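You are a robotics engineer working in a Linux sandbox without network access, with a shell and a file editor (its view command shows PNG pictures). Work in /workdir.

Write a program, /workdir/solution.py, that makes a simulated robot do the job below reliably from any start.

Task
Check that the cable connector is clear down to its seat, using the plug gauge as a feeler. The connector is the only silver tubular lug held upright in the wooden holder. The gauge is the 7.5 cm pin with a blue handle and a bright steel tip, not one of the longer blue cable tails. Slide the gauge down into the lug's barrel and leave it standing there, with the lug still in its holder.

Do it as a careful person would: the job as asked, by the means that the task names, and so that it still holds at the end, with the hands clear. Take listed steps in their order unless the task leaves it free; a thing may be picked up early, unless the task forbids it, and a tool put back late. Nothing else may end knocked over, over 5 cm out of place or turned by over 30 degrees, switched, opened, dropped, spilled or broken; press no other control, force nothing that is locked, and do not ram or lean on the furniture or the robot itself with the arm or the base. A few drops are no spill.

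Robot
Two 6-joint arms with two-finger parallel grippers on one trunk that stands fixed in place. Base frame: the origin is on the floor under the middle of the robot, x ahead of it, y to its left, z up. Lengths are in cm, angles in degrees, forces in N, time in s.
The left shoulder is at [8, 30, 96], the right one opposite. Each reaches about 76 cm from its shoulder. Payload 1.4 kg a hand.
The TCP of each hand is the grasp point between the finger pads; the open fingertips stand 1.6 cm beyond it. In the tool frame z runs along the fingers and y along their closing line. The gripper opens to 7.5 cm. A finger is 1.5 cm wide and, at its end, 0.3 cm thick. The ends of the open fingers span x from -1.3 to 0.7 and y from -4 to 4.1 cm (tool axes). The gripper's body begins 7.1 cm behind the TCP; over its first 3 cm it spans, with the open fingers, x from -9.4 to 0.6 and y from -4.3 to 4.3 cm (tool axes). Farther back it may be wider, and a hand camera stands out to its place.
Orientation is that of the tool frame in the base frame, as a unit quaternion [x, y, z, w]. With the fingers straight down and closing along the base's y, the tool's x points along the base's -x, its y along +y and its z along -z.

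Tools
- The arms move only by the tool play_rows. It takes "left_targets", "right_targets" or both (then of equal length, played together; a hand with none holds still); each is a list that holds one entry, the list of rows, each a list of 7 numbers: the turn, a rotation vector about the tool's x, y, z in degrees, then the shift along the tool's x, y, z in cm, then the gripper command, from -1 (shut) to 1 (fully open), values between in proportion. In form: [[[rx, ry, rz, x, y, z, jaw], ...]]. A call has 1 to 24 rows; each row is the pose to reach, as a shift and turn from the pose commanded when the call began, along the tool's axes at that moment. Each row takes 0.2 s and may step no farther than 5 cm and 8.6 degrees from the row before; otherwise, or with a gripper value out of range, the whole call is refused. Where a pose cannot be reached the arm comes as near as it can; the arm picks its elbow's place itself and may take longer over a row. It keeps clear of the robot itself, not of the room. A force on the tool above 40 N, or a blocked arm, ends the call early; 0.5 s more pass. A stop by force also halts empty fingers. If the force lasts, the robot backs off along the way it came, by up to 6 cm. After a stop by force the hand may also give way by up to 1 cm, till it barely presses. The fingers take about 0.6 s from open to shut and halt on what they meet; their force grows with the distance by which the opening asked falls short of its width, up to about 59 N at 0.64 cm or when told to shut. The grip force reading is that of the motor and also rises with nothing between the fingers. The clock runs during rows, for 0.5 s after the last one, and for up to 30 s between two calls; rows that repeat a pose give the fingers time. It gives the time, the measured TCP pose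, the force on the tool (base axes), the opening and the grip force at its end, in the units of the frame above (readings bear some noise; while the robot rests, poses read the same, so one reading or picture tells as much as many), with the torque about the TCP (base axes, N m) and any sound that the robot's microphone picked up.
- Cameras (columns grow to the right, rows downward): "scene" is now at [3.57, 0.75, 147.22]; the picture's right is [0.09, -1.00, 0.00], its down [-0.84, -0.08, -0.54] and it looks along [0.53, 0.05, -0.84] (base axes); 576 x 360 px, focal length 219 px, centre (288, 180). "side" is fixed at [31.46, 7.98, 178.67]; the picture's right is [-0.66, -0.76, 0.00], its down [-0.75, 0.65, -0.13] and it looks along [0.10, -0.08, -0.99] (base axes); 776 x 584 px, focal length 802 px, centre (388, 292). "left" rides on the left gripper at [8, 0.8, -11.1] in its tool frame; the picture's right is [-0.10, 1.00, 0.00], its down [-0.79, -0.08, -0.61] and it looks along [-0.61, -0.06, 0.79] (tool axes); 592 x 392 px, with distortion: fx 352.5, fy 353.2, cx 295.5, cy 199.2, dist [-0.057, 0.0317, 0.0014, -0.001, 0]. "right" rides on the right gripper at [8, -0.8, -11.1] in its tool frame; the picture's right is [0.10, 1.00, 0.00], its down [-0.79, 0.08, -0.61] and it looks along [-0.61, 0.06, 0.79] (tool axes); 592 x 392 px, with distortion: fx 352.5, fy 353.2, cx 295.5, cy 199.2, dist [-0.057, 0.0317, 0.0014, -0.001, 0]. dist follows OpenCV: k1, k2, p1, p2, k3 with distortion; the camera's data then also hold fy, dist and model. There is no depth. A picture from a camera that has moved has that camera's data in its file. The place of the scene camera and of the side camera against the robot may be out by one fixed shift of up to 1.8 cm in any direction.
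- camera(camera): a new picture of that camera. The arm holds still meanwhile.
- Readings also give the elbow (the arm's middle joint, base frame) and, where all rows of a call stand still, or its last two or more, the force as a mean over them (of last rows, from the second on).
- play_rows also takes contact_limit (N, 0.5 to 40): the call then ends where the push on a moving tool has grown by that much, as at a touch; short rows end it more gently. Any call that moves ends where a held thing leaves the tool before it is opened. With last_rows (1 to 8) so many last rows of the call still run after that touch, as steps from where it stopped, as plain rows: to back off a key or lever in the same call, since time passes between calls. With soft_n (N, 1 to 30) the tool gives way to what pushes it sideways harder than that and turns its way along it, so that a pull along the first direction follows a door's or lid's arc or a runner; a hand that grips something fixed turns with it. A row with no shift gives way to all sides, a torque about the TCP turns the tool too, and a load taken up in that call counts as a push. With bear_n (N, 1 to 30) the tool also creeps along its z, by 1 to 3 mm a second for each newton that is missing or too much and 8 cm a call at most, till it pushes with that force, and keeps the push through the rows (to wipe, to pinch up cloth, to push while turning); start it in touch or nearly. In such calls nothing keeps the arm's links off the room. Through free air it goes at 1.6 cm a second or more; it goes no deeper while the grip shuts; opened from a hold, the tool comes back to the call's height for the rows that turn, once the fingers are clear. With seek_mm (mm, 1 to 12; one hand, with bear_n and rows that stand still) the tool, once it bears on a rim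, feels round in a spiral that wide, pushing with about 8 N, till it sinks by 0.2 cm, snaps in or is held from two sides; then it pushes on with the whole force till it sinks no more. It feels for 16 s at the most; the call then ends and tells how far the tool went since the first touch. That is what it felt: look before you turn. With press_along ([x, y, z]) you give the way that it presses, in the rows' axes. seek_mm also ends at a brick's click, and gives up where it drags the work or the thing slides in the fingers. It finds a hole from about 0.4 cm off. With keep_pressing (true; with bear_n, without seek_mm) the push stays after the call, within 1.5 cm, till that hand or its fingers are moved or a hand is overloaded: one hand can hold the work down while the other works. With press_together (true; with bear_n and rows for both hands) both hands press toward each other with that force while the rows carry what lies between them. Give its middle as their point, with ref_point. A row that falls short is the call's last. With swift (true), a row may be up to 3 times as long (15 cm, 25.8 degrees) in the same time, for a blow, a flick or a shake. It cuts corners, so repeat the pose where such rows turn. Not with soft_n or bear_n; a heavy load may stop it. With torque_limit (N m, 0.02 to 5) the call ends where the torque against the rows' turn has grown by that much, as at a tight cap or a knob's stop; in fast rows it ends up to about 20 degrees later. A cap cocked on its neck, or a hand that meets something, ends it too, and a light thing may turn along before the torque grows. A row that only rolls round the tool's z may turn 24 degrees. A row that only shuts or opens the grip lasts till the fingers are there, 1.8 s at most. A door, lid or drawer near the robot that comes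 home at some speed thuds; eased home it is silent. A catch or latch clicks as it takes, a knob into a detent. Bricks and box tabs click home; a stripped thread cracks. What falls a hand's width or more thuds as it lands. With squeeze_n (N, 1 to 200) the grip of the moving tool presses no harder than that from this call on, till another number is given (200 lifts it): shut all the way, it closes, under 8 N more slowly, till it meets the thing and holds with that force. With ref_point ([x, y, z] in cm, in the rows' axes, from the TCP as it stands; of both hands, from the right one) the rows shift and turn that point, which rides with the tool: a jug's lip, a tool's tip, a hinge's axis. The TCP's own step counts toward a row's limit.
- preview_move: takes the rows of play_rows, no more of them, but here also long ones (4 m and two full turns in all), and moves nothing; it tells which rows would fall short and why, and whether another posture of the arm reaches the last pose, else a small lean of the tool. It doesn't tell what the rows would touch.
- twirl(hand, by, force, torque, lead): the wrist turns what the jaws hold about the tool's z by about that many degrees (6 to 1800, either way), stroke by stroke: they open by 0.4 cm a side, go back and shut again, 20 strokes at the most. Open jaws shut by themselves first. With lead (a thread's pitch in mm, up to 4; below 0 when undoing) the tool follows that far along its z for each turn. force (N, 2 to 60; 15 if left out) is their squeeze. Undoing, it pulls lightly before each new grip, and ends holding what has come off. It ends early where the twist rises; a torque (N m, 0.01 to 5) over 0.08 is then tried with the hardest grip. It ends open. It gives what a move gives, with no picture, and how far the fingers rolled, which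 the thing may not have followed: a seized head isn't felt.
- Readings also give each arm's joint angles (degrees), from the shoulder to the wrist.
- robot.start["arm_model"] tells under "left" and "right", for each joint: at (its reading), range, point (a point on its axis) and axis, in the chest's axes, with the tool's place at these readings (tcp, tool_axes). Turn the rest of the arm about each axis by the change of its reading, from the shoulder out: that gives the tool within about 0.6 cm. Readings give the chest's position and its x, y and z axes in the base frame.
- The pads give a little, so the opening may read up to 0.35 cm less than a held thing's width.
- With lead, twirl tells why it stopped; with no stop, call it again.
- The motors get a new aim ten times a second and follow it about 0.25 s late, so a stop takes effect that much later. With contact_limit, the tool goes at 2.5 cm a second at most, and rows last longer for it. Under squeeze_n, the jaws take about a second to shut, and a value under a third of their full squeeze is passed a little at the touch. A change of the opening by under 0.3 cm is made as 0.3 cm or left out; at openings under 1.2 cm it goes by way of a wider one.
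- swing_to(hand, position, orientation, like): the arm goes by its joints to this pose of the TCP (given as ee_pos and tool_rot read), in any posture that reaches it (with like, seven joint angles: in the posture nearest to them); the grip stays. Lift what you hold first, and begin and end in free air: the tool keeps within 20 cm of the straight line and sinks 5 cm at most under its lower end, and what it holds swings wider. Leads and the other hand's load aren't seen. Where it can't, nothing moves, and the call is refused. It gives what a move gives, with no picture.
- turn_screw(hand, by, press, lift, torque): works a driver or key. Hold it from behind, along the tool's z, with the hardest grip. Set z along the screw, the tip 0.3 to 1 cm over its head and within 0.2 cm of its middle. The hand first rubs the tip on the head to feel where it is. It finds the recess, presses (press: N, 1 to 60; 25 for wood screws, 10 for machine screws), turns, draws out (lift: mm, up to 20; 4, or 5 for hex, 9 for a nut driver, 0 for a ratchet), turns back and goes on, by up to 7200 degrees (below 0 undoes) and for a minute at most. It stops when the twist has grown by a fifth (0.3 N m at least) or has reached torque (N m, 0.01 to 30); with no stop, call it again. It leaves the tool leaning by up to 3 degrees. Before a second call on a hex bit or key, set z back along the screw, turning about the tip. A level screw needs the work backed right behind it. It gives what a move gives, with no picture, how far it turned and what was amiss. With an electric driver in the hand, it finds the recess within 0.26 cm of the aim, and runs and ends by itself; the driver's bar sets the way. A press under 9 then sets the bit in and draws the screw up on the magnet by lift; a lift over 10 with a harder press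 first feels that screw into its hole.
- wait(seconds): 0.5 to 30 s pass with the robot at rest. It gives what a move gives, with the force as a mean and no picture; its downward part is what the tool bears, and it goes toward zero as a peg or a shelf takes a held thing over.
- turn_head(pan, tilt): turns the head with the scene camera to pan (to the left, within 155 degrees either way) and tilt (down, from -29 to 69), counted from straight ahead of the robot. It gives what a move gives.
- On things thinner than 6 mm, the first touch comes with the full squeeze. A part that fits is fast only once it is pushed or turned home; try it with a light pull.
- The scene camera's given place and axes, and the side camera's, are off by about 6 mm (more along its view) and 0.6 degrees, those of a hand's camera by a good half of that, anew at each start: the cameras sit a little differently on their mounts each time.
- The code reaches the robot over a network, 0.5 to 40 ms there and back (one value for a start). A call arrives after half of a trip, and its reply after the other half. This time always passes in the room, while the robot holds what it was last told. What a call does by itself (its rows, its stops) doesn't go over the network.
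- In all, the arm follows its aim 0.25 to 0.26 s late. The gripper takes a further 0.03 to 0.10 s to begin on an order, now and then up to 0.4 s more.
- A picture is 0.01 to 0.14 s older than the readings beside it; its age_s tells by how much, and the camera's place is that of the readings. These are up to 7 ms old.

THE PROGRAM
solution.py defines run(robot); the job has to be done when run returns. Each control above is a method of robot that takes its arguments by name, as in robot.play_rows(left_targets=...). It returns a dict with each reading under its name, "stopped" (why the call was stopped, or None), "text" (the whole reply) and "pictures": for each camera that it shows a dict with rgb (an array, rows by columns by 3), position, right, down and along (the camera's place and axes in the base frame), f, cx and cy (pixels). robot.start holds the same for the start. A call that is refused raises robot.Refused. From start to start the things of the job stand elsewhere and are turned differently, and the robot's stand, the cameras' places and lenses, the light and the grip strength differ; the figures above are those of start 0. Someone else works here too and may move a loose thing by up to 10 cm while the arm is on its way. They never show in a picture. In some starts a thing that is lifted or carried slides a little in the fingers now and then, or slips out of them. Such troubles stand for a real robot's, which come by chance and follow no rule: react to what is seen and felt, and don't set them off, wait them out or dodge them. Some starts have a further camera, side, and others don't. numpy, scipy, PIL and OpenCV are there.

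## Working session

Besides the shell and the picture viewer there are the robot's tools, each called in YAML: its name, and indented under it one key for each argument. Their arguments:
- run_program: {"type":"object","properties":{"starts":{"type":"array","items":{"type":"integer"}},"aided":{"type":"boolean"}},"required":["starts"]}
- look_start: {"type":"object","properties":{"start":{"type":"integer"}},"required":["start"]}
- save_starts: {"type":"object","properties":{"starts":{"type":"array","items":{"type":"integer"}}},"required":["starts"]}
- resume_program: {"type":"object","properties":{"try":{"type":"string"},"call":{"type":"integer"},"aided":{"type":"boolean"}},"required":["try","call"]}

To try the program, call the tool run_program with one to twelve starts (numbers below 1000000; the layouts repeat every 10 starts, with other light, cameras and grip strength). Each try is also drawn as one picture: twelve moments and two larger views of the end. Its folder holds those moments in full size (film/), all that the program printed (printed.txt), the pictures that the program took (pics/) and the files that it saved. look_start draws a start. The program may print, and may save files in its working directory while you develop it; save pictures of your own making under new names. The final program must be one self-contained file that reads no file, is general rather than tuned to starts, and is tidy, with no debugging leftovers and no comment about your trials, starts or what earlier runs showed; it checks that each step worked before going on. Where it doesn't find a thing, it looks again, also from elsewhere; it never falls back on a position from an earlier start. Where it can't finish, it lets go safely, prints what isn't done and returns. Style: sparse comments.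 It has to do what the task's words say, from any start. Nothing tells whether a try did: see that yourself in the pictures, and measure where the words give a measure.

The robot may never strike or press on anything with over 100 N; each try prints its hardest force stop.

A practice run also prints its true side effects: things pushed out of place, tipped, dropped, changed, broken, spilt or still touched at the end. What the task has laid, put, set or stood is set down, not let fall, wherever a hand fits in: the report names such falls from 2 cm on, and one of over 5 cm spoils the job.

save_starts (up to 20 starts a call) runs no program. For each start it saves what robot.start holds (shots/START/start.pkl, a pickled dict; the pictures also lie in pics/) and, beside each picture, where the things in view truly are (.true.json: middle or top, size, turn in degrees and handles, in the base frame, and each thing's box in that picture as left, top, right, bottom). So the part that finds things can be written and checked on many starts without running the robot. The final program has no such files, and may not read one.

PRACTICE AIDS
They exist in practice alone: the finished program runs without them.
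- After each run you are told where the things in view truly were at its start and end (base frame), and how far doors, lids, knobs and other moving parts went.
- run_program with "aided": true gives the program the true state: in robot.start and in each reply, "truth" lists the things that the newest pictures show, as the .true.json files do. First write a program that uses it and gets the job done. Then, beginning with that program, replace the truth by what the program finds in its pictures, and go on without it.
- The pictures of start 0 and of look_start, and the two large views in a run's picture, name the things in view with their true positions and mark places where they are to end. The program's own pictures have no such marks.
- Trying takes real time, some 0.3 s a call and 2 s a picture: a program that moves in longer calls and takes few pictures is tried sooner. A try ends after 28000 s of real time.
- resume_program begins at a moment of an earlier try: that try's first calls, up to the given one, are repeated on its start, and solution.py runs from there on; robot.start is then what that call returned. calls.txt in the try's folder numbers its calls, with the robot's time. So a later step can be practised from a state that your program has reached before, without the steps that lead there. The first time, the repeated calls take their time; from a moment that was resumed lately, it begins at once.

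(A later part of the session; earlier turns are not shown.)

run_program:
  starts: [30,31,32,33,34,35,36,37,38,39]

```text
start 30: the program ran to its end; ended at 123 s after 114 calls; force stops 0; side effects: none; picture: runs/009_start30/film.png
truly, at the start (base frame, cm): plug gauge middle [47.6, 13.1, 84.5], turned -152.0 degrees; first lug barrel top [52.0, -2.4, 88.7], turned -180.0 degrees; stripped tail middle [50.0, -22.4, 84.6], turned -90.0 degrees; stripped tail middle [55.0, -22.4, 84.6], turned -90.0 degrees; wire brush middle [55.0, 45.0, 86.0], turned -90.0 degrees; lug holder middle [52.0, -5.4, 85.5], turned -180.0 degrees; lug crimper pointer middle [68.0, 21.5, 91.5], turned to 0.0 degrees (shut 0.0, open 240.0); large aluminium cable lug middle [52.0, -2.4, 88.2], turned -180.0 degrees; sleeved joint middle [49.0, -65.0, 85.1], turned -90.0 degrees; lug crimper release valve middle [64.4, -1.5, 91.4], turned to 90.0 degrees (shut 0.0, open 90.0); sponge middle [77.0, -35.0, 85.6]; sleeved joint middle [55.0, -65.0, 85.1], turned -90.0 degrees; lug crimper pump lever middle [67.2, -8.5, 105.4], turned to -0.0 degrees (shut 0.0, open 32.0); lug top drawer middle [61.9, 55.0, 66.3], slid to 0.0 (shut 0.0, open 36.0); gland top drawer middle [61.9, 5.0, 66.3], slid to 0.0 (shut 0.0, open 36.0); lug crimper die middle [73.0, 4.8, 92.1], slid to 0.0 (shut 0.0, open 4.0)
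truly, at the end (base frame, cm): plug gauge middle [52.1, -3.3, 92.3], turned 101.0 degrees; first lug barrel top [52.0, -2.7, 88.7], turned 180.0 degrees; wire brush middle [55.0, 45.0, 86.0], turned -90.0 degrees; stripped tail middle [50.0, -22.4, 84.6], turned -90.0 degrees; sleeved joint middle [49.0, -65.0, 85.1], turned -90.0 degrees; stripped tail middle [55.0, -22.4, 84.6], turned -90.0 degrees; sleeved joint middle [55.0, -65.0, 85.1], turned -90.0 degrees; lug crimper pointer middle [68.0, 21.5, 91.5], turned to 0.0 degrees (shut 0.0, open 240.0)
truly, parts that move: lug crimper pointer turns from 0 (shut) to 240 (open) degrees: 0 at the start, 0 to 0 on the way, 0 at the end; lug crimper release valve turns from 0 (shut) to 90 (open) degrees: 90 at the start, 90 to 90 on the way, 90 at the end; lug crimper pump lever turns from 0 (shut) to 32 (open) degrees: -0 at the start, -0 to -0 on the way, -0 at the end; lug top drawer slides from 0 (shut) to 360 (open) mm: 0 at the start, 0 to 0 on the way, 0 at the end; gland top drawer slides from 0 (shut) to 360 (open) mm: 0 at the start, 0 to 0 on the way, 0 at the end; lug crimper die slides from 0 (shut) to 40 (open) mm: 0 at the start, 0 to 0 on the way, 0 at the end; gland second drawer slides from 0 (shut) to 360 (open) mm: 0 at the start, 0 to 0 on the way, 0 at the end
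The gauge stands in the lug's barrel, down at the seat.
[]

start 31: the program ran to its end; ended at 117 s after 106 calls; force stops 0; side effects: none; picture: runs/009_start31/film.png
truly, at the start (base frame, cm): plug gauge middle [50.7, 19.9, 84.5], turned 94.0 degrees; first lug barrel top [47.0, 4.4, 88.7], turned 180.0 degrees; stripped tail middle [45.0, -15.6, 84.6], turned -90.0 degrees; stripped tail middle [50.0, -15.6, 84.6], turned -90.0 degrees; wire brush middle [50.0, 50.0, 86.0], turned -90.0 degrees; large aluminium cable lug middle [47.0, 4.4, 88.2], turned 180.0 degrees; lug holder middle [47.0, 1.4, 85.5], turned -180.0 degrees; sleeved joint middle [44.0, -60.0, 85.1], turned -90.0 degrees; sleeved joint middle [50.0, -60.0, 85.1], turned -90.0 degrees; sponge middle [72.0, -30.0, 85.6]; lug crimper release valve middle [59.4, 3.5, 91.4], turned to 90.0 degrees (shut 0.0, open 90.0); gland top drawer middle [56.9, 10.0, 66.3], slid to 0.0 (shut 0.0, open 36.0); lug crimper die middle [68.0, 9.8, 92.1], slid to 0.0 (shut 0.0, open 4.0); lug crimper pump lever middle [62.2, -3.5, 105.4], turned to -0.0 degrees (shut 0.0, open 32.0); lug top drawer middle [56.9, 60.0, 66.3], slid to 0.0 (shut 0.0, open 36.0); cap cupboard left door middle [40.9, -32.6, 44.2], turned to 0.0 degrees (shut 0.0, open 105.0)
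truly, at the end (base frame, cm): plug gauge middle [47.2, 4.3, 92.3], turned 80.0 degrees; first lug barrel top [47.1, 4.4, 88.7], turned 180.0 degrees; wire brush middle [50.0, 50.0, 86.0], turned -90.0 degrees; sleeved joint middle [44.0, -60.0, 85.1], turned -90.0 degrees; sleeved joint middle [50.0, -60.0, 85.1], turned -90.0 degrees; stripped tail middle [45.0, -15.6, 84.6], turned -90.0 degrees; stripped tail middle [50.0, -15.6, 84.6], turned -90.0 degrees; large aluminium cable lug middle [47.1, 4.4, 88.2], turned 180.0 degrees
truly, parts that move: lug crimper release valve turns from 0 (shut) to 90 (open) degrees: 90 at the start, 90 to 90 on the way, 90 at the end; gland top drawer slides from 0 (shut) to 360 (open) mm: 0 at the start, 0 to 0 on the way, 0 at the end; lug crimper die slides from 0 (shut) to 40 (open) mm: 0 at the start, 0 to 0 on the way, 0 at the end; lug crimper pump lever turns from 0 (shut) to 32 (open) degrees: -0 at the start, -0 to -0 on the way, -0 at the end; lug top drawer slides from 0 (shut) to 360 (open) mm: 0 at the start, 0 to 0 on the way, 0 at the end; cap cupboard left door turns from 0 (shut) to 105 (open) degrees: 0 at the start, 0 to 0 on the way, 0 at the end; gland second drawer slides from 0 (shut) to 360 (open) mm: 0 at the start, 0 to 0 on the way, 0 at the end
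The gauge stands in the lug's barrel, down at the seat.
[]

start 32: the program ran to its end; ended at 133 s after 111 calls; force stops 0; side effects: none; picture: runs/009_start32/film.png
truly, at the start (base frame, cm): plug gauge middle [52.7, 20.2, 84.5], turned 128.0 degrees; first lug barrel top [47.0, 7.5, 88.7], turned -180.0 degrees; stripped tail middle [45.0, -12.5, 84.6], turned -90.0 degrees; wire brush middle [50.0, 50.0, 86.0], turned -90.0 degrees; stripped tail middle [50.0, -12.5, 84.6], turned -90.0 degrees; large aluminium cable lug middle [47.0, 7.5, 88.2], turned -180.0 degrees; lug crimper pointer middle [63.0, 26.5, 91.5], turned to 0.0 degrees (shut 0.0, open 240.0); lug holder middle [47.0, 4.5, 85.5], turned -180.0 degrees; sleeved joint middle [44.0, -60.0, 85.1], turned -90.0 degrees; sleeved joint middle [50.0, -60.0, 85.1], turned -90.0 degrees; sponge middle [72.0, -30.0, 85.6]; lug crimper release valve middle [59.4, 3.5, 91.4], turned to 90.0 degrees (shut 0.0, open 90.0); gland top drawer middle [56.9, 10.0, 66.3], slid to 0.0 (shut 0.0, open 36.0); lug crimper die middle [68.0, 9.8, 92.1], slid to 0.0 (shut 0.0, open 4.0); lug crimper pump lever middle [62.2, -3.5, 105.4], turned to -0.0 degrees (shut 0.0, open 32.0); lug top drawer middle [56.9, 60.0, 66.3], slid to 0.0 (shut 0.0, open 36.0)
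truly, at the end (base frame, cm): plug gauge middle [47.2, 7.5, 92.3], turned -50.0 degrees; first lug barrel top [47.1, 7.4, 88.7], turned 180.0 degrees; wire brush middle [50.0, 50.0, 86.0], turned -90.0 degrees; sleeved joint middle [44.0, -60.0, 85.1], turned -90.0 degrees; sleeved joint middle [50.0, -60.0, 85.1], turned -90.0 degrees; stripped tail middle [45.0, -12.5, 84.6], turned -90.0 degrees; lug crimper pointer middle [63.0, 26.5, 91.5], turned to 0.0 degrees (shut 0.0, open 240.0); large aluminium cable lug middle [47.1, 7.4, 88.2], turned 180.0 degrees; stripped tail middle [50.0, -12.5, 84.6], turned -90.0 degrees; lug holder middle [47.0, 4.5, 85.5], turned 180.0 degrees
truly, parts that move: lug crimper pointer turns from 0 (shut) to 240 (open) degrees: 0 at the start, 0 to 0 on the way, 0 at the end; lug crimper release valve turns from 0 (shut) to 90 (open) degrees: 90 at the start, 90 to 90 on the way, 90 at the end; gland top drawer slides from 0 (shut) to 360 (open) mm: 0 at the start, 0 to 0 on the way, 0 at the end; lug crimper die slides from 0 (shut) to 40 (open) mm: 0 at the start, 0 to 0 on the way, 0 at the end; lug crimper pump lever turns from 0 (shut) to 32 (open) degrees: -0 at the start, -0 to -0 on the way, -0 at the end; lug top drawer slides from 0 (shut) to 360 (open) mm: 0 at the start, 0 to 0 on the way, 0 at the end; cap cupboard left door turns from 0 (shut) to 105 (open) degrees: 0 at the start, 0 to 0 on the way, 0 at the end; gland second drawer slides from 0 (shut) to 360 (open) mm: 0 at the start, 0 to 0 on the way, 0 at the end
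The gauge stands in the lug's barrel, down at the seat.
[]

start 33: the program ran to its end; ended at 145 s after 144 calls; force stops 0; side effects: none; picture: runs/009_start33/film.png
truly, at the start (base frame, cm): plug gauge middle [45.3, 3.7, 84.5], turned 137.0 degrees; first lug barrel top [47.0, -26.0, 88.7], turned 180.0 degrees; lug holder middle [47.0, -29.0, 85.5], turned 180.0 degrees; large aluminium cable lug middle [47.0, -26.0, 88.2], turned 180.0 degrees; wire brush middle [50.0, 40.0, 86.0], turned -90.0 degrees; stripped tail middle [45.0, -46.0, 84.6], turned -90.0 degrees; stripped tail middle [50.0, -46.0, 84.6], turned -90.0 degrees; lug crimper release valve middle [59.4, -6.5, 91.4], turned to 90.0 degrees (shut 0.0, open 90.0); lug crimper pump lever middle [62.2, -13.5, 105.4], turned to -0.0 degrees (shut 0.0, open 32.0); sponge middle [72.0, -40.0, 85.6]; lug top drawer middle [56.9, 50.0, 66.3], slid to 0.0 (shut 0.0, open 36.0); sleeved joint middle [44.0, -70.0, 85.1], turned -90.0 degrees; sleeved joint middle [50.0, -70.0, 85.1], turned -90.0 degrees; gland top drawer middle [56.9, 0.0, 66.3], slid to 0.0 (shut 0.0, open 36.0); lug crimper die middle [68.0, -0.2, 92.1], slid to 0.0 (shut 0.0, open 4.0)
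truly, at the end (base frame, cm): plug gauge middle [47.1, -27.3, 92.2], turned 89.0 degrees; first lug barrel top [47.0, -26.4, 88.6], turned 180.0 degrees; stripped tail middle [45.0, -46.0, 84.6], turned -90.0 degrees; large aluminium cable lug middle [47.0, -26.4, 88.2], turned 180.0 degrees; lug holder middle [47.0, -29.0, 85.5], turned 180.0 degrees; wire brush middle [50.0, 40.0, 86.0], turned -90.0 degrees; stripped tail middle [50.0, -46.0, 84.6], turned -90.0 degrees; sleeved joint middle [44.0, -70.0, 85.1], turned -90.0 degrees; sleeved joint middle [50.0, -70.0, 85.1], turned -90.0 degrees; lug crimper pump lever middle [62.2, -13.5, 105.4], turned to -0.0 degrees (shut 0.0, open 32.0)
truly, parts that move: lug crimper release valve turns from 0 (shut) to 90 (open) degrees: 90 at the start, 90 to 90 on the way, 90 at the end; lug crimper pump lever turns from 0 (shut) to 32 (open) degrees: -0 at the start, -0 to -0 on the way, -0 at the end; lug top drawer slides from 0 (shut) to 360 (open) mm: 0 at the start, 0 to 0 on the way, 0 at the end; gland top drawer slides from 0 (shut) to 360 (open) mm: 0 at the start, 0 to 0 on the way, 0 at the end; lug crimper die slides from 0 (shut) to 40 (open) mm: 0 at the start, 0 to 0 on the way, 0 at the end; lug crimper pointer turns from 0 (shut) to 240 (open) degrees: 0 at the start, 0 to 0 on the way, 0 at the end; gland second drawer slides from 0 (shut) to 360 (open) mm: 0 at the start, 0 to 0 on the way, 0 at the end
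The gauge stands in the lug's barrel, down at the seat.
[]

start 34: the program ran to its end; ended at 108 s after 98 calls; force stops 0; side effects: none; picture: runs/009_start34/film.png
truly, at the start (base frame, cm): plug gauge middle [48.9, -0.3, 84.5], turned -147.0 degrees; first lug barrel top [52.0, -16.4, 88.7], turned 180.0 degrees; stripped tail middle [50.0, -36.4, 84.6], turned -90.0 degrees; lug holder middle [52.0, -19.4, 85.5], turned -180.0 degrees; stripped tail middle [55.0, -36.4, 84.6], turned -90.0 degrees; large aluminium cable lug middle [52.0, -16.4, 88.2], turned 180.0 degrees; wire brush middle [55.0, 45.0, 86.0], turned -90.0 degrees; lug crimper pointer middle [68.0, 21.5, 91.5], turned to 0.0 degrees (shut 0.0, open 240.0); sleeved joint middle [49.0, -65.0, 85.1], turned -90.0 degrees; sponge middle [77.0, -35.0, 85.6]; lug crimper release valve middle [64.4, -1.5, 91.4], turned to 90.0 degrees (shut 0.0, open 90.0); sleeved joint middle [55.0, -65.0, 85.1], turned -90.0 degrees; lug crimper pump lever middle [67.2, -8.5, 105.4], turned to -0.0 degrees (shut 0.0, open 32.0); lug top drawer middle [61.9, 55.0, 66.3], slid to 0.0 (shut 0.0, open 36.0); gland top drawer middle [61.9, 5.0, 66.3], slid to 0.0 (shut 0.0, open 36.0); lug crimper die middle [73.0, 4.8, 92.1], slid to 0.0 (shut 0.0, open 4.0)
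truly, at the end (base frame, cm): plug gauge middle [52.0, -16.6, 92.3], turned 84.0 degrees; first lug barrel top [52.0, -16.4, 88.7], turned 180.0 degrees; stripped tail middle [50.0, -36.4, 84.6], turned -90.0 degrees; wire brush middle [55.0, 45.0, 86.0], turned -90.0 degrees; stripped tail middle [55.0, -36.4, 84.6], turned -90.0 degrees; lug holder middle [52.0, -19.4, 85.5], turned 180.0 degrees; large aluminium cable lug middle [52.0, -16.4, 88.2], turned 180.0 degrees; sleeved joint middle [49.0, -65.0, 85.1], turned -90.0 degrees; sleeved joint middle [55.0, -65.0, 85.1], turned -90.0 degrees; lug crimper pointer middle [68.0, 21.5, 91.5], turned to 0.0 degrees (shut 0.0, open 240.0)
truly, parts that move: lug crimper pointer turns from 0 (shut) to 240 (open) degrees: 0 at the start, 0 to 0 on the way, 0 at the end; lug crimper release valve turns from 0 (shut) to 90 (open) degrees: 90 at the start, 90 to 90 on the way, 90 at the end; lug crimper pump lever turns from 0 (shut) to 32 (open) degrees: -0 at the start, -0 to -0 on the way, -0 at the end; lug top drawer slides from 0 (shut) to 360 (open) mm: 0 at the start, 0 to 0 on the way, 0 at the end; gland top drawer slides from 0 (shut) to 360 (open) mm: 0 at the start, 0 to 0 on the way, 0 at the end; lug crimper die slides from 0 (shut) to 40 (open) mm: 0 at the start, 0 to 0 on the way, 0 at the end; gland second drawer slides from 0 (shut) to 360 (open) mm: 0 at the start, 0 to 0 on the way, 0 at the end
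The gauge stands in the lug's barrel, down at the seat.
[]

start 35: the program ran to its end; ended at 130 s after 108 calls; force stops 0; side effects: none; picture: runs/009_start35/film.png
truly, at the start (base frame, cm): plug gauge middle [44.4, -5.4, 84.5], turned -91.0 degrees; first lug barrel top [53.4, -13.0, 88.7], turned -180.0 degrees; stripped tail middle [51.4, -33.0, 84.6], turned -90.0 degrees; wire brush middle [50.0, 40.0, 86.0], turned -90.0 degrees; stripped tail middle [56.4, -33.0, 84.6], turned -90.0 degrees; lug holder middle [53.4, -16.0, 85.5], turned -180.0 degrees; large aluminium cable lug middle [53.4, -13.0, 88.2], turned -180.0 degrees; lug crimper pointer middle [63.0, 16.5, 91.5], turned to 0.0 degrees (shut 0.0, open 240.0); lug crimper release valve middle [59.4, -6.5, 91.4], turned to 90.0 degrees (shut 0.0, open 90.0); lug crimper pump lever middle [62.2, -13.5, 105.4], turned to -0.0 degrees (shut 0.0, open 32.0); sponge middle [72.0, -40.0, 85.6]; lug top drawer middle [56.9, 50.0, 66.3], slid to 0.0 (shut 0.0, open 36.0); gland top drawer middle [56.9, 0.0, 66.3], slid to 0.0 (shut 0.0, open 36.0); lug crimper die middle [68.0, -0.2, 92.1], slid to 0.0 (shut 0.0, open 4.0)
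truly, at the end (base frame, cm): plug gauge middle [53.1, -12.2, 92.3], turned -48.0 degrees; first lug barrel top [53.4, -12.7, 88.7], turned 180.0 degrees; wire brush middle [50.0, 40.0, 86.0], turned -90.0 degrees; stripped tail middle [51.4, -33.0, 84.6], turned -90.0 degrees; stripped tail middle [56.4, -33.0, 84.6], turned -90.0 degrees; lug holder middle [53.4, -16.0, 85.5], turned 180.0 degrees; sleeved joint middle [44.0, -70.0, 85.1], turned -90.0 degrees; large aluminium cable lug middle [53.4, -12.7, 88.2], turned 180.0 degrees; sleeved joint middle [50.0, -70.0, 85.1], turned -90.0 degrees; lug crimper pump lever middle [62.2, -13.5, 105.4], turned to -0.0 degrees (shut 0.0, open 32.0); lug crimper pointer middle [63.0, 16.5, 91.5], turned to 0.0 degrees (shut 0.0, open 240.0); sponge middle [72.0, -40.0, 85.6]; lug crimper release valve middle [59.4, -6.5, 91.4], turned to 90.0 degrees (shut 0.0, open 90.0)
truly, parts that move: lug crimper pointer turns from 0 (shut) to 240 (open) degrees: 0 at the start, 0 to 0 on the way, 0 at the end; lug crimper release valve turns from 0 (shut) to 90 (open) degrees: 90 at the start, 90 to 90 on the way, 90 at the end; lug crimper pump lever turns from 0 (shut) to 32 (open) degrees: -0 at the start, -0 to -0 on the way, -0 at the end; lug top drawer slides from 0 (shut) to 360 (open) mm: 0 at the start, 0 to 0 on the way, 0 at the end; gland top drawer slides from 0 (shut) to 360 (open) mm: 0 at the start, 0 to 0 on the way, 0 at the end; lug crimper die slides from 0 (shut) to 40 (open) mm: 0 at the start, 0 to 0 on the way, 0 at the end; gland second drawer slides from 0 (shut) to 360 (open) mm: 0 at the start, 0 to 0 on the way, 0 at the end
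The gauge stands in the lug's barrel, down at the seat.
[]

start 36: the program ran to its end; ended at 131 s after 120 calls; force stops 0; side effects: none; picture: runs/009_start36/film.png
truly, at the start (base frame, cm): plug gauge middle [43.5, 5.8, 84.5], turned 101.0 degrees; first lug barrel top [47.0, -14.8, 88.7], turned 180.0 degrees; stripped tail middle [45.0, -34.8, 84.6], turned -90.0 degrees; stripped tail middle [50.0, -34.8, 84.6], turned -90.0 degrees; lug holder middle [47.0, -17.8, 85.5], turned -180.0 degrees; wire brush middle [50.0, 45.0, 86.0], turned -90.0 degrees; large aluminium cable lug middle [47.0, -14.8, 88.2], turned 180.0 degrees; lug crimper pointer middle [63.0, 21.5, 91.5], turned to 0.0 degrees (shut 0.0, open 240.0); sponge middle [72.0, -35.0, 85.6]; lug crimper release valve middle [59.4, -1.5, 91.4], turned to 90.0 degrees (shut 0.0, open 90.0); lug crimper pump lever middle [62.2, -8.5, 105.4], turned to -0.0 degrees (shut 0.0, open 32.0); gland top drawer middle [56.9, 5.0, 66.3], slid to 0.0 (shut 0.0, open 36.0); lug crimper die middle [68.0, 4.8, 92.1], slid to 0.0 (shut 0.0, open 4.0); lug top drawer middle [56.9, 55.0, 66.3], slid to 0.0 (shut 0.0, open 36.0); cap cupboard left door middle [40.9, -37.6, 44.2], turned to 0.0 degrees (shut 0.0, open 105.0)
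truly, at the end (base frame, cm): plug gauge middle [47.0, -15.7, 92.3], turned 76.0 degrees; first lug barrel top [47.1, -15.1, 88.7], turned 180.0 degrees; stripped tail middle [45.0, -34.8, 84.6], turned -90.0 degrees; wire brush middle [50.0, 45.0, 86.0], turned -90.0 degrees; stripped tail middle [50.0, -34.8, 84.6], turned -90.0 degrees; lug holder middle [47.0, -17.8, 85.5], turned 180.0 degrees; large aluminium cable lug middle [47.1, -15.1, 88.2], turned 180.0 degrees; sleeved joint middle [44.0, -65.0, 85.1], turned -90.0 degrees; sleeved joint middle [50.0, -65.0, 85.1], turned -90.0 degrees; lug crimper pointer middle [63.0, 21.5, 91.5], turned to 0.0 degrees (shut 0.0, open 240.0)
truly, parts that move: lug crimper pointer turns from 0 (shut) to 240 (open) degrees: 0 at the start, 0 to 0 on the way, 0 at the end; lug crimper release valve turns from 0 (shut) to 90 (open) degrees: 90 at the start, 90 to 90 on the way, 90 at the end; lug crimper pump lever turns from 0 (shut) to 32 (open) degrees: -0 at the start, -0 to -0 on the way, -0 at the end; gland top drawer slides from 0 (shut) to 360 (open) mm: 0 at the start, 0 to 0 on the way, 0 at the end; lug crimper die slides from 0 (shut) to 40 (open) mm: 0 at the start, 0 to 0 on the way, 0 at the end; lug top drawer slides from 0 (shut) to 360 (open) mm: 0 at the start, 0 to 0 on the way, 0 at the end; cap cupboard left door turns from 0 (shut) to 105 (open) degrees: 0 at the start, 0 to 0 on the way, 0 at the end; gland second drawer slides from 0 (shut) to 360 (open) mm: 0 at the start, 0 to 0 on the way, 0 at the end
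The gauge stands in the lug's barrel, down at the seat.
[]

start 37: the program ran to its end; ended at 134 s after 122 calls; force stops 0; side effects: none; picture: runs/009_start37/film.png
truly, at the start (base frame, cm): plug gauge middle [48.6, 15.5, 84.5], turned -26.0 degrees; first lug barrel top [52.9, -8.0, 88.7], turned -180.0 degrees; stripped tail middle [50.9, -28.0, 84.6], turned -90.0 degrees; wire brush middle [50.0, 45.0, 86.0], turned -90.0 degrees; stripped tail middle [55.9, -28.0, 84.6], turned -90.0 degrees; lug holder middle [52.9, -11.0, 85.5], turned -180.0 degrees; lug crimper pointer middle [63.0, 21.5, 91.5], turned to 0.0 degrees (shut 0.0, open 240.0); large aluminium cable lug middle [52.9, -8.0, 88.2], turned -180.0 degrees; sponge middle [72.0, -35.0, 85.6]; lug crimper release valve middle [59.4, -1.5, 91.4], turned to 90.0 degrees (shut 0.0, open 90.0); lug crimper pump lever middle [62.2, -8.5, 105.4], turned to -0.0 degrees (shut 0.0, open 32.0); sleeved joint middle [44.0, -65.0, 85.1], turned -90.0 degrees; sleeved joint middle [50.0, -65.0, 85.1], turned -90.0 degrees; gland top drawer middle [56.9, 5.0, 66.3], slid to 0.0 (shut 0.0, open 36.0); lug top drawer middle [56.9, 55.0, 66.3], slid to 0.0 (shut 0.0, open 36.0); lug crimper die middle [68.0, 4.8, 92.1], slid to 0.0 (shut 0.0, open 4.0)
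truly, at the end (base frame, cm): plug gauge middle [53.1, -8.0, 92.3], turned 54.0 degrees; first lug barrel top [53.0, -8.0, 88.7], turned -180.0 degrees; wire brush middle [50.0, 45.0, 86.0], turned -90.0 degrees; stripped tail middle [50.9, -28.0, 84.6], turned -90.0 degrees; sleeved joint middle [44.0, -65.0, 85.1], turned -90.0 degrees; stripped tail middle [55.9, -28.0, 84.6], turned -90.0 degrees; sleeved joint middle [50.0, -65.0, 85.1], turned -90.0 degrees; lug crimper pointer middle [63.0, 21.5, 91.5], turned to 0.0 degrees (shut 0.0, open 240.0); lug holder middle [52.9, -11.0, 85.5], turned 180.0 degrees; large aluminium cable lug middle [53.0, -8.0, 88.2], turned -180.0 degrees
truly, parts that move: lug crimper pointer turns from 0 (shut) to 240 (open) degrees: 0 at the start, 0 to 0 on the way, 0 at the end; lug crimper release valve turns from 0 (shut) to 90 (open) degrees: 90 at the start, 90 to 90 on the way, 90 at the end; lug crimper pump lever turns from 0 (shut) to 32 (open) degrees: -0 at the start, -0 to -0 on the way, -0 at the end; gland top drawer slides from 0 (shut) to 360 (open) mm: 0 at the start, 0 to 0 on the way, 0 at the end; lug top drawer slides from 0 (shut) to 360 (open) mm: 0 at the start, 0 to 0 on the way, 0 at the end; lug crimper die slides from 0 (shut) to 40 (open) mm: 0 at the start, 0 to 0 on the way, 0 at the end; cap cupboard left door turns from 0 (shut) to 105 (open) degrees: 0 at the start, 0 to 0 on the way, 0 at the end; gland second drawer slides from 0 (shut) to 360 (open) mm: 0 at the start, 0 to 0 on the way, 0 at the end
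The gauge stands in the lug's barrel, down at the seat.
[]

start 38: the program ran to its end; ended at 139 s after 125 calls; force stops 0; side effects: none; picture: runs/009_start38/film.png
truly, at the start (base frame, cm): plug gauge middle [41.6, 21.5, 84.5], turned -73.0 degrees; first lug barrel top [47.0, 2.5, 88.7], turned -180.0 degrees; stripped tail middle [45.0, -17.5, 84.6], turned -90.0 degrees; wire brush middle [50.0, 45.0, 86.0], turned -90.0 degrees; stripped tail middle [50.0, -17.5, 84.6], turned -90.0 degrees; large aluminium cable lug middle [47.0, 2.5, 88.2], turned -180.0 degrees; lug holder middle [47.0, -0.5, 85.5], turned -180.0 degrees; sponge middle [72.0, -35.0, 85.6]; lug crimper release valve middle [59.4, -1.5, 91.4], turned to 90.0 degrees (shut 0.0, open 90.0); lug crimper pump lever middle [62.2, -8.5, 105.4], turned to -0.0 degrees (shut 0.0, open 32.0); lug crimper die middle [68.0, 4.8, 92.1], slid to 0.0 (shut 0.0, open 4.0); gland top drawer middle [56.9, 5.0, 66.3], slid to 0.0 (shut 0.0, open 36.0); lug top drawer middle [56.9, 55.0, 66.3], slid to 0.0 (shut 0.0, open 36.0); cap cupboard left door middle [40.9, -37.6, 44.2], turned to 0.0 degrees (shut 0.0, open 105.0)
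truly, at the end (base frame, cm): plug gauge middle [47.1, 1.3, 92.2], turned 93.0 degrees; first lug barrel top [47.1, 2.1, 88.6], turned 180.0 degrees; wire brush middle [50.0, 45.0, 86.0], turned -90.0 degrees; stripped tail middle [45.0, -17.5, 84.6], turned -90.0 degrees; sleeved joint middle [44.0, -65.0, 85.1], turned -90.0 degrees; stripped tail middle [50.0, -17.5, 84.6], turned -90.0 degrees; sleeved joint middle [50.0, -65.0, 85.1], turned -90.0 degrees; large aluminium cable lug middle [47.1, 2.1, 88.2], turned 180.0 degrees; lug crimper pump lever middle [62.2, -8.5, 105.4], turned to -0.0 degrees (shut 0.0, open 32.0)
truly, parts that move: lug crimper release valve turns from 0 (shut) to 90 (open) degrees: 90 at the start, 90 to 90 on the way, 90 at the end; lug crimper pump lever turns from 0 (shut) to 32 (open) degrees: -0 at the start, -0 to -0 on the way, -0 at the end; lug crimper die slides from 0 (shut) to 40 (open) mm: 0 at the start, 0 to 0 on the way, 0 at the end; gland top drawer slides from 0 (shut) to 360 (open) mm: 0 at the start, 0 to 0 on the way, 0 at the end; lug top drawer slides from 0 (shut) to 360 (open) mm: 0 at the start, 0 to 0 on the way, 0 at the end; cap cupboard left door turns from 0 (shut) to 105 (open) degrees: 0 at the start, 0 to 0 on the way, 0 at the end; lug crimper pointer turns from 0 (shut) to 240 (open) degrees: 0 at the start, 0 to 0 on the way, 0 at the end
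The gauge stands in the lug's barrel, down at the seat.
[]

start 39: the program ran to its end; ended at 111 s after 99 calls; force stops 0; side effects: none; picture: runs/009_start39/film.png
truly, at the start (base frame, cm): plug gauge middle [62.8, 4.4, 84.5], turned -176.0 degrees; first lug barrel top [62.0, -5.1, 88.7], turned -180.0 degrees; stripped tail middle [60.0, -25.1, 84.6], turned -90.0 degrees; stripped tail middle [65.0, -25.1, 84.6], turned -90.0 degrees; wire brush middle [65.0, 40.0, 86.0], turned -90.0 degrees; lug holder middle [62.0, -8.1, 85.5], turned -180.0 degrees; large aluminium cable lug middle [62.0, -5.1, 88.2], turned -180.0 degrees; lug crimper pointer middle [78.0, 16.5, 91.5], turned to 0.0 degrees (shut 0.0, open 240.0); lug crimper release valve middle [74.4, -6.5, 91.4], turned to 90.0 degrees (shut 0.0, open 90.0); lug top drawer middle [71.9, 50.0, 66.3], slid to 0.0 (shut 0.0, open 36.0); lug crimper pump lever middle [77.2, -13.5, 105.4], turned to -0.0 degrees (shut 0.0, open 32.0)
truly, at the end (base frame, cm): plug gauge middle [62.1, -6.0, 92.3], turned 86.0 degrees; first lug barrel top [62.1, -5.4, 88.7], turned 180.0 degrees; stripped tail middle [60.0, -25.1, 84.6], turned -90.0 degrees; wire brush middle [65.0, 40.0, 86.0], turned -90.0 degrees; stripped tail middle [65.0, -25.1, 84.6], turned -90.0 degrees; insulation strip middle [58.7, 71.0, 87.1], turned -90.0 degrees; sleeved joint middle [59.0, -70.0, 85.1], turned -90.0 degrees
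truly, parts that move: lug crimper pointer turns from 0 (shut) to 240 (open) degrees: 0 at the start, 0 to 0 on the way, 0 at the end; lug crimper release valve turns from 0 (shut) to 90 (open) degrees: 90 at the start, 90 to 90 on the way, 90 at the end; lug top drawer slides from 0 (shut) to 360 (open) mm: 0 at the start, 0 to 0 on the way, 0 at the end; lug crimper pump lever turns from 0 (shut) to 32 (open) degrees: -0 at the start, -0 to -0 on the way, -0 at the end; lug crimper die slides from 0 (shut) to 40 (open) mm: 0 at the start, 0 to 0 on the way, 0 at the end; gland top drawer slides from 0 (shut) to 360 (open) mm: 0 at the start, 0 to 0 on the way, 0 at the end; gland second drawer slides from 0 (shut) to 360 (open) mm: 0 at the start, 0 to 0 on the way, 0 at the end
The gauge stands in the lug's barrel, down at the seat.
[]
```

```bash
cd /workdir; for i in 30 31 32 33 34 35 36 37 38 39; do echo == $i; grep -E "^  gauge|   tip|width|no route" runs/009_start$i/notes.txt | sed -e 's/np.float64//g' -e 's/ tool .*//' | cut -c1-90; done
```

```text
== 30
  gauge [49.7  12.73 84.58] -155.96 {'left': (-3.89), 'right': (-4.02)}
   width 1.04 z 86.1
  gauge [50.28  8.83 84.57] -105.0 {'left': (2.17), 'right': (-3.44)}
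   width 0.94 z 86.32
   tip [4.68 0.25 1.37] lean [0.36 8.25]
   tip [ 0.04 -0.78  1.5 ] lean [ 0.43 -1.2 ]
   tip [ 0.03 -0.28  0.91] lean [0.35 0.19]
   tip [-0.    0.12  0.6 ] lean [0.58 0.82]
   tip [-0.4   0.01 -3.08] lean [-1.08 -1.84]
   tip [-0.3  -0.   -3.16] lean [8.78 2.76]
== 31
  gauge [50.56 18.2  84.59] 89.64 {'right': (-4.77), 'left': (0.76)}
   width 0.94 z 85.71
  gauge [43.83 32.67 84.57] 75.0 {'right': (-14.55), 'left': (2.01)}
   width 1.04 z 85.66
   tip [5.82 0.39 2.52] lean [0.93 3.55]
   tip [-0.12  0.04  1.21] lean [-0.12  0.37]
   tip [-0.15 -0.27 -3.09] lean [ 0.27 -3.28]
   tip [-0.11 -0.27 -3.11] lean [-0.46 -0.97]
== 32
  gauge [54.22 18.84 84.59] 126.66 {'right': (-2.0), 'left': (-3.91)}
   width 1.04 z 85.55
  gauge [45.02 35.58 84.57] -90.0 {'right': (-2.56), 'left': (2.01)}
   width 1.06 z 85.61
   tip [5.26 0.04 2.04] lean [ 0.38 -0.06]
   tip [-0.19  0.39  1.23] lean [0.01 0.85]
   tip [-0.15  0.07  0.83] lean [-0.21  0.16]
   tip [ 0.03 -0.09  0.66] lean [-0.78  0.29]
   tip [-0.32 -0.32 -3.04] lean [-2.34 -2.29]
   tip [-0.01 -0.26 -3.09] lean [ 0.84 -0.69]
== 33
  gauge [46.96  2.15 84.59] 137.96 {'left': (-5.47)}
   width 1.04 z 85.94
  gauge [44.58 -0.51 84.57] 45.0 {'left': (2.01)}
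   width 1.07 z 85.94
   tip [4.6  1.78 1.73] lean [ 1.14 -1.97]
   tip [-0.11 -0.06  1.46] lean [1.1  0.02]
   tip [ 0.06  0.19 -0.05] lean [0.51 0.63]
   tip [-0.17  0.02  2.17] lean [0.55 0.39]
   tip [0.01 0.17 1.04] lean [0.61 1.14]
   tip [-0.2  -0.03  1.66] lean [-0.5   0.93]
   tip [ 0.   -0.16  1.09] lean [-0.35  1.  ]
   tip [ 0.1  -0.1   0.82] lean [-0.32  0.93]
   tip [ 0.13 -0.06  0.76] lean [-0.32  0.88]
   tip [ 0.11 -0.06  0.78] lean [0.   0.93]
   tip [-0.28 -0.31 -3.05] lean [-2.75 -1.92]
   tip [-0.08 -0.15 -3.13] lean [17.33 -0.3 ]
== 34
  gauge [50.67  0.26 84.58] -143.91 {'right': (-5.28), 'left': (-2.0)}
   width 0.93 z 86.08
  gauge [49.57  5.74 84.57] 45.0 {'right': (-18.24), 'left': (2.01)}
   width 1.1 z 86.19
   tip [4.47 2.8  1.33] lean [ 5.08 -1.27]
   tip [-0.06  0.01  1.29] lean [-1.78  0.25]
   tip [-0.03 -0.21 -3.02] lean [ 1.   -3.44]
   tip [-0.17  0.02 -3.09] lean [-0.36  0.51]
== 35
  gauge [45.5  -2.81 84.59] -96.96 {'left': (1.15), 'right': (-3.59)}
  gauge [44.43 -3.25 84.57] -94.19 {'left': (0.21), 'right': (-3.58)}
   width 1.03 z 86.28
  gauge [44.33  1.24 84.57] -45.0 {'left': (-17.02), 'right': (2.01)}
   width 0.95 z 86.96
   tip [-4.48 -0.36  1.6 ] lean [ 1.15 -0.2 ]
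   tip [-0.37  0.13  1.32] lean [-1.46 -0.25]
   tip [-0.12 -0.01  0.68] lean [-0.59 -0.13]
   tip [ 0.34 -0.13 -3.06] lean [ 0.61 -2.11]
   tip [ 0.45 -0.13 -3.07] lean [-5.94 -4.27]
== 36
  gauge [43.62  3.89 84.58] 103.25 {'right': (1.15), 'left': (-4.25)}
  gauge [44.02  4.7  84.57] 96.93 {'right': (0.23), 'left': (-0.63)}
   width 1.02 z 86.16
  gauge [43.85  5.59 84.57] 45.0 {'right': (-19.62), 'left': (2.01)}
   width 1.05 z 86.32
   tip [4.39 3.6  0.17] lean [4.68 0.67]
   tip [1.18 1.2  1.55] lean [-2.76 -0.53]
   tip [ 0.2  -0.1   1.31] lean [0.38 1.2 ]
   tip [-0.01 -0.08  0.64] lean [-0.28  0.06]
   tip [ 0.12 -0.32 -3.22] lean [ 2.7  -2.27]
   tip [-0.18 -0.22 -3.16] lean [ 9.63 -1.48]
== 37
  gauge [47.01 16.12 84.59] -25.06 {'left': (-17.52)}
   width 1.04 z 85.66
  gauge [45.78  9.94 84.57] 45.0 {'left': (2.01)}
   width 1.04 z 85.64
   tip [4.1  1.73 2.45] lean [-1.82 -0.69]
   tip [ 0.09 -0.17  1.27] lean [-2.    2.04]
   tip [0.24 0.05 0.11] lean [1.95 0.9 ]
   tip [-0.07  0.07  2.12] lean [ 0.46 -0.25]
   tip [0.05 0.11 0.62] lean [ 3.33 -0.83]
   tip [0.02 0.01 0.37] lean [-0.74  1.58]
   tip [-0.34 -0.28 -3.14] lean [-2.91 -0.42]
   tip [-0.1  -0.18 -3.17] lean [-1.38  3.6 ]
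== 38
  gauge [40.71 24.22 84.59] -74.5 {'right': (-2.09), 'left': (2.02)}
   width 0.94 z 85.03
   tip [5.59 0.16 3.17] lean [-3.27 -6.41]
   tip [-0.54  0.08  1.22] lean [-2.45  0.58]
   tip [ 0.18 -0.16  0.69] lean [ 0.1 -0.6]
   tip [ 0.05 -0.13  0.71] lean [ 0.29 -0.48]
   tip [ 0.05 -0.    0.58] lean [ 0.67 -0.65]
   tip [-0.58 -0.01  0.  ] lean [-3.33 -1.03]
   tip [-0.26 -0.02  1.36] lean [ 1.13 -1.55]
   tip [-0.07  0.16  0.72] lean [-2.1   0.19]
   tip [ 0.13 -0.18  0.83] lean [-0.21 -0.08]
   tip [ 0.09 -0.1   0.65] lean [-0.02 -0.15]
   tip [-0.05  0.09  0.84] lean [0.15 0.63]
   tip [-0.49 -0.17 -3.08] lean [-1.15 -1.97]
   tip [-0.66 -0.14 -3.24] lean [9.33 0.33]
== 39
  gauge [65.31  4.45 84.58] -179.6 {'left': (-3.61)}
   width 0.9 z 86.74
  gauge [57.44 24.79 84.57] -90.0 {'left': (1.74)}
   width 1.04 z 85.82
   tip [5.42 1.81 1.73] lean [-3.1   3.19]
   tip [-0.08  0.12  1.34] lean [-0.08  0.04]
   tip [-0.08  0.01  0.76] lean [-0.09  0.58]
   tip [-0.62 -0.28 -3.  ] lean [-4.25 -1.76]
   tip [-0.12 -0.47 -3.16] lean [ 9.94 -2.97]
```

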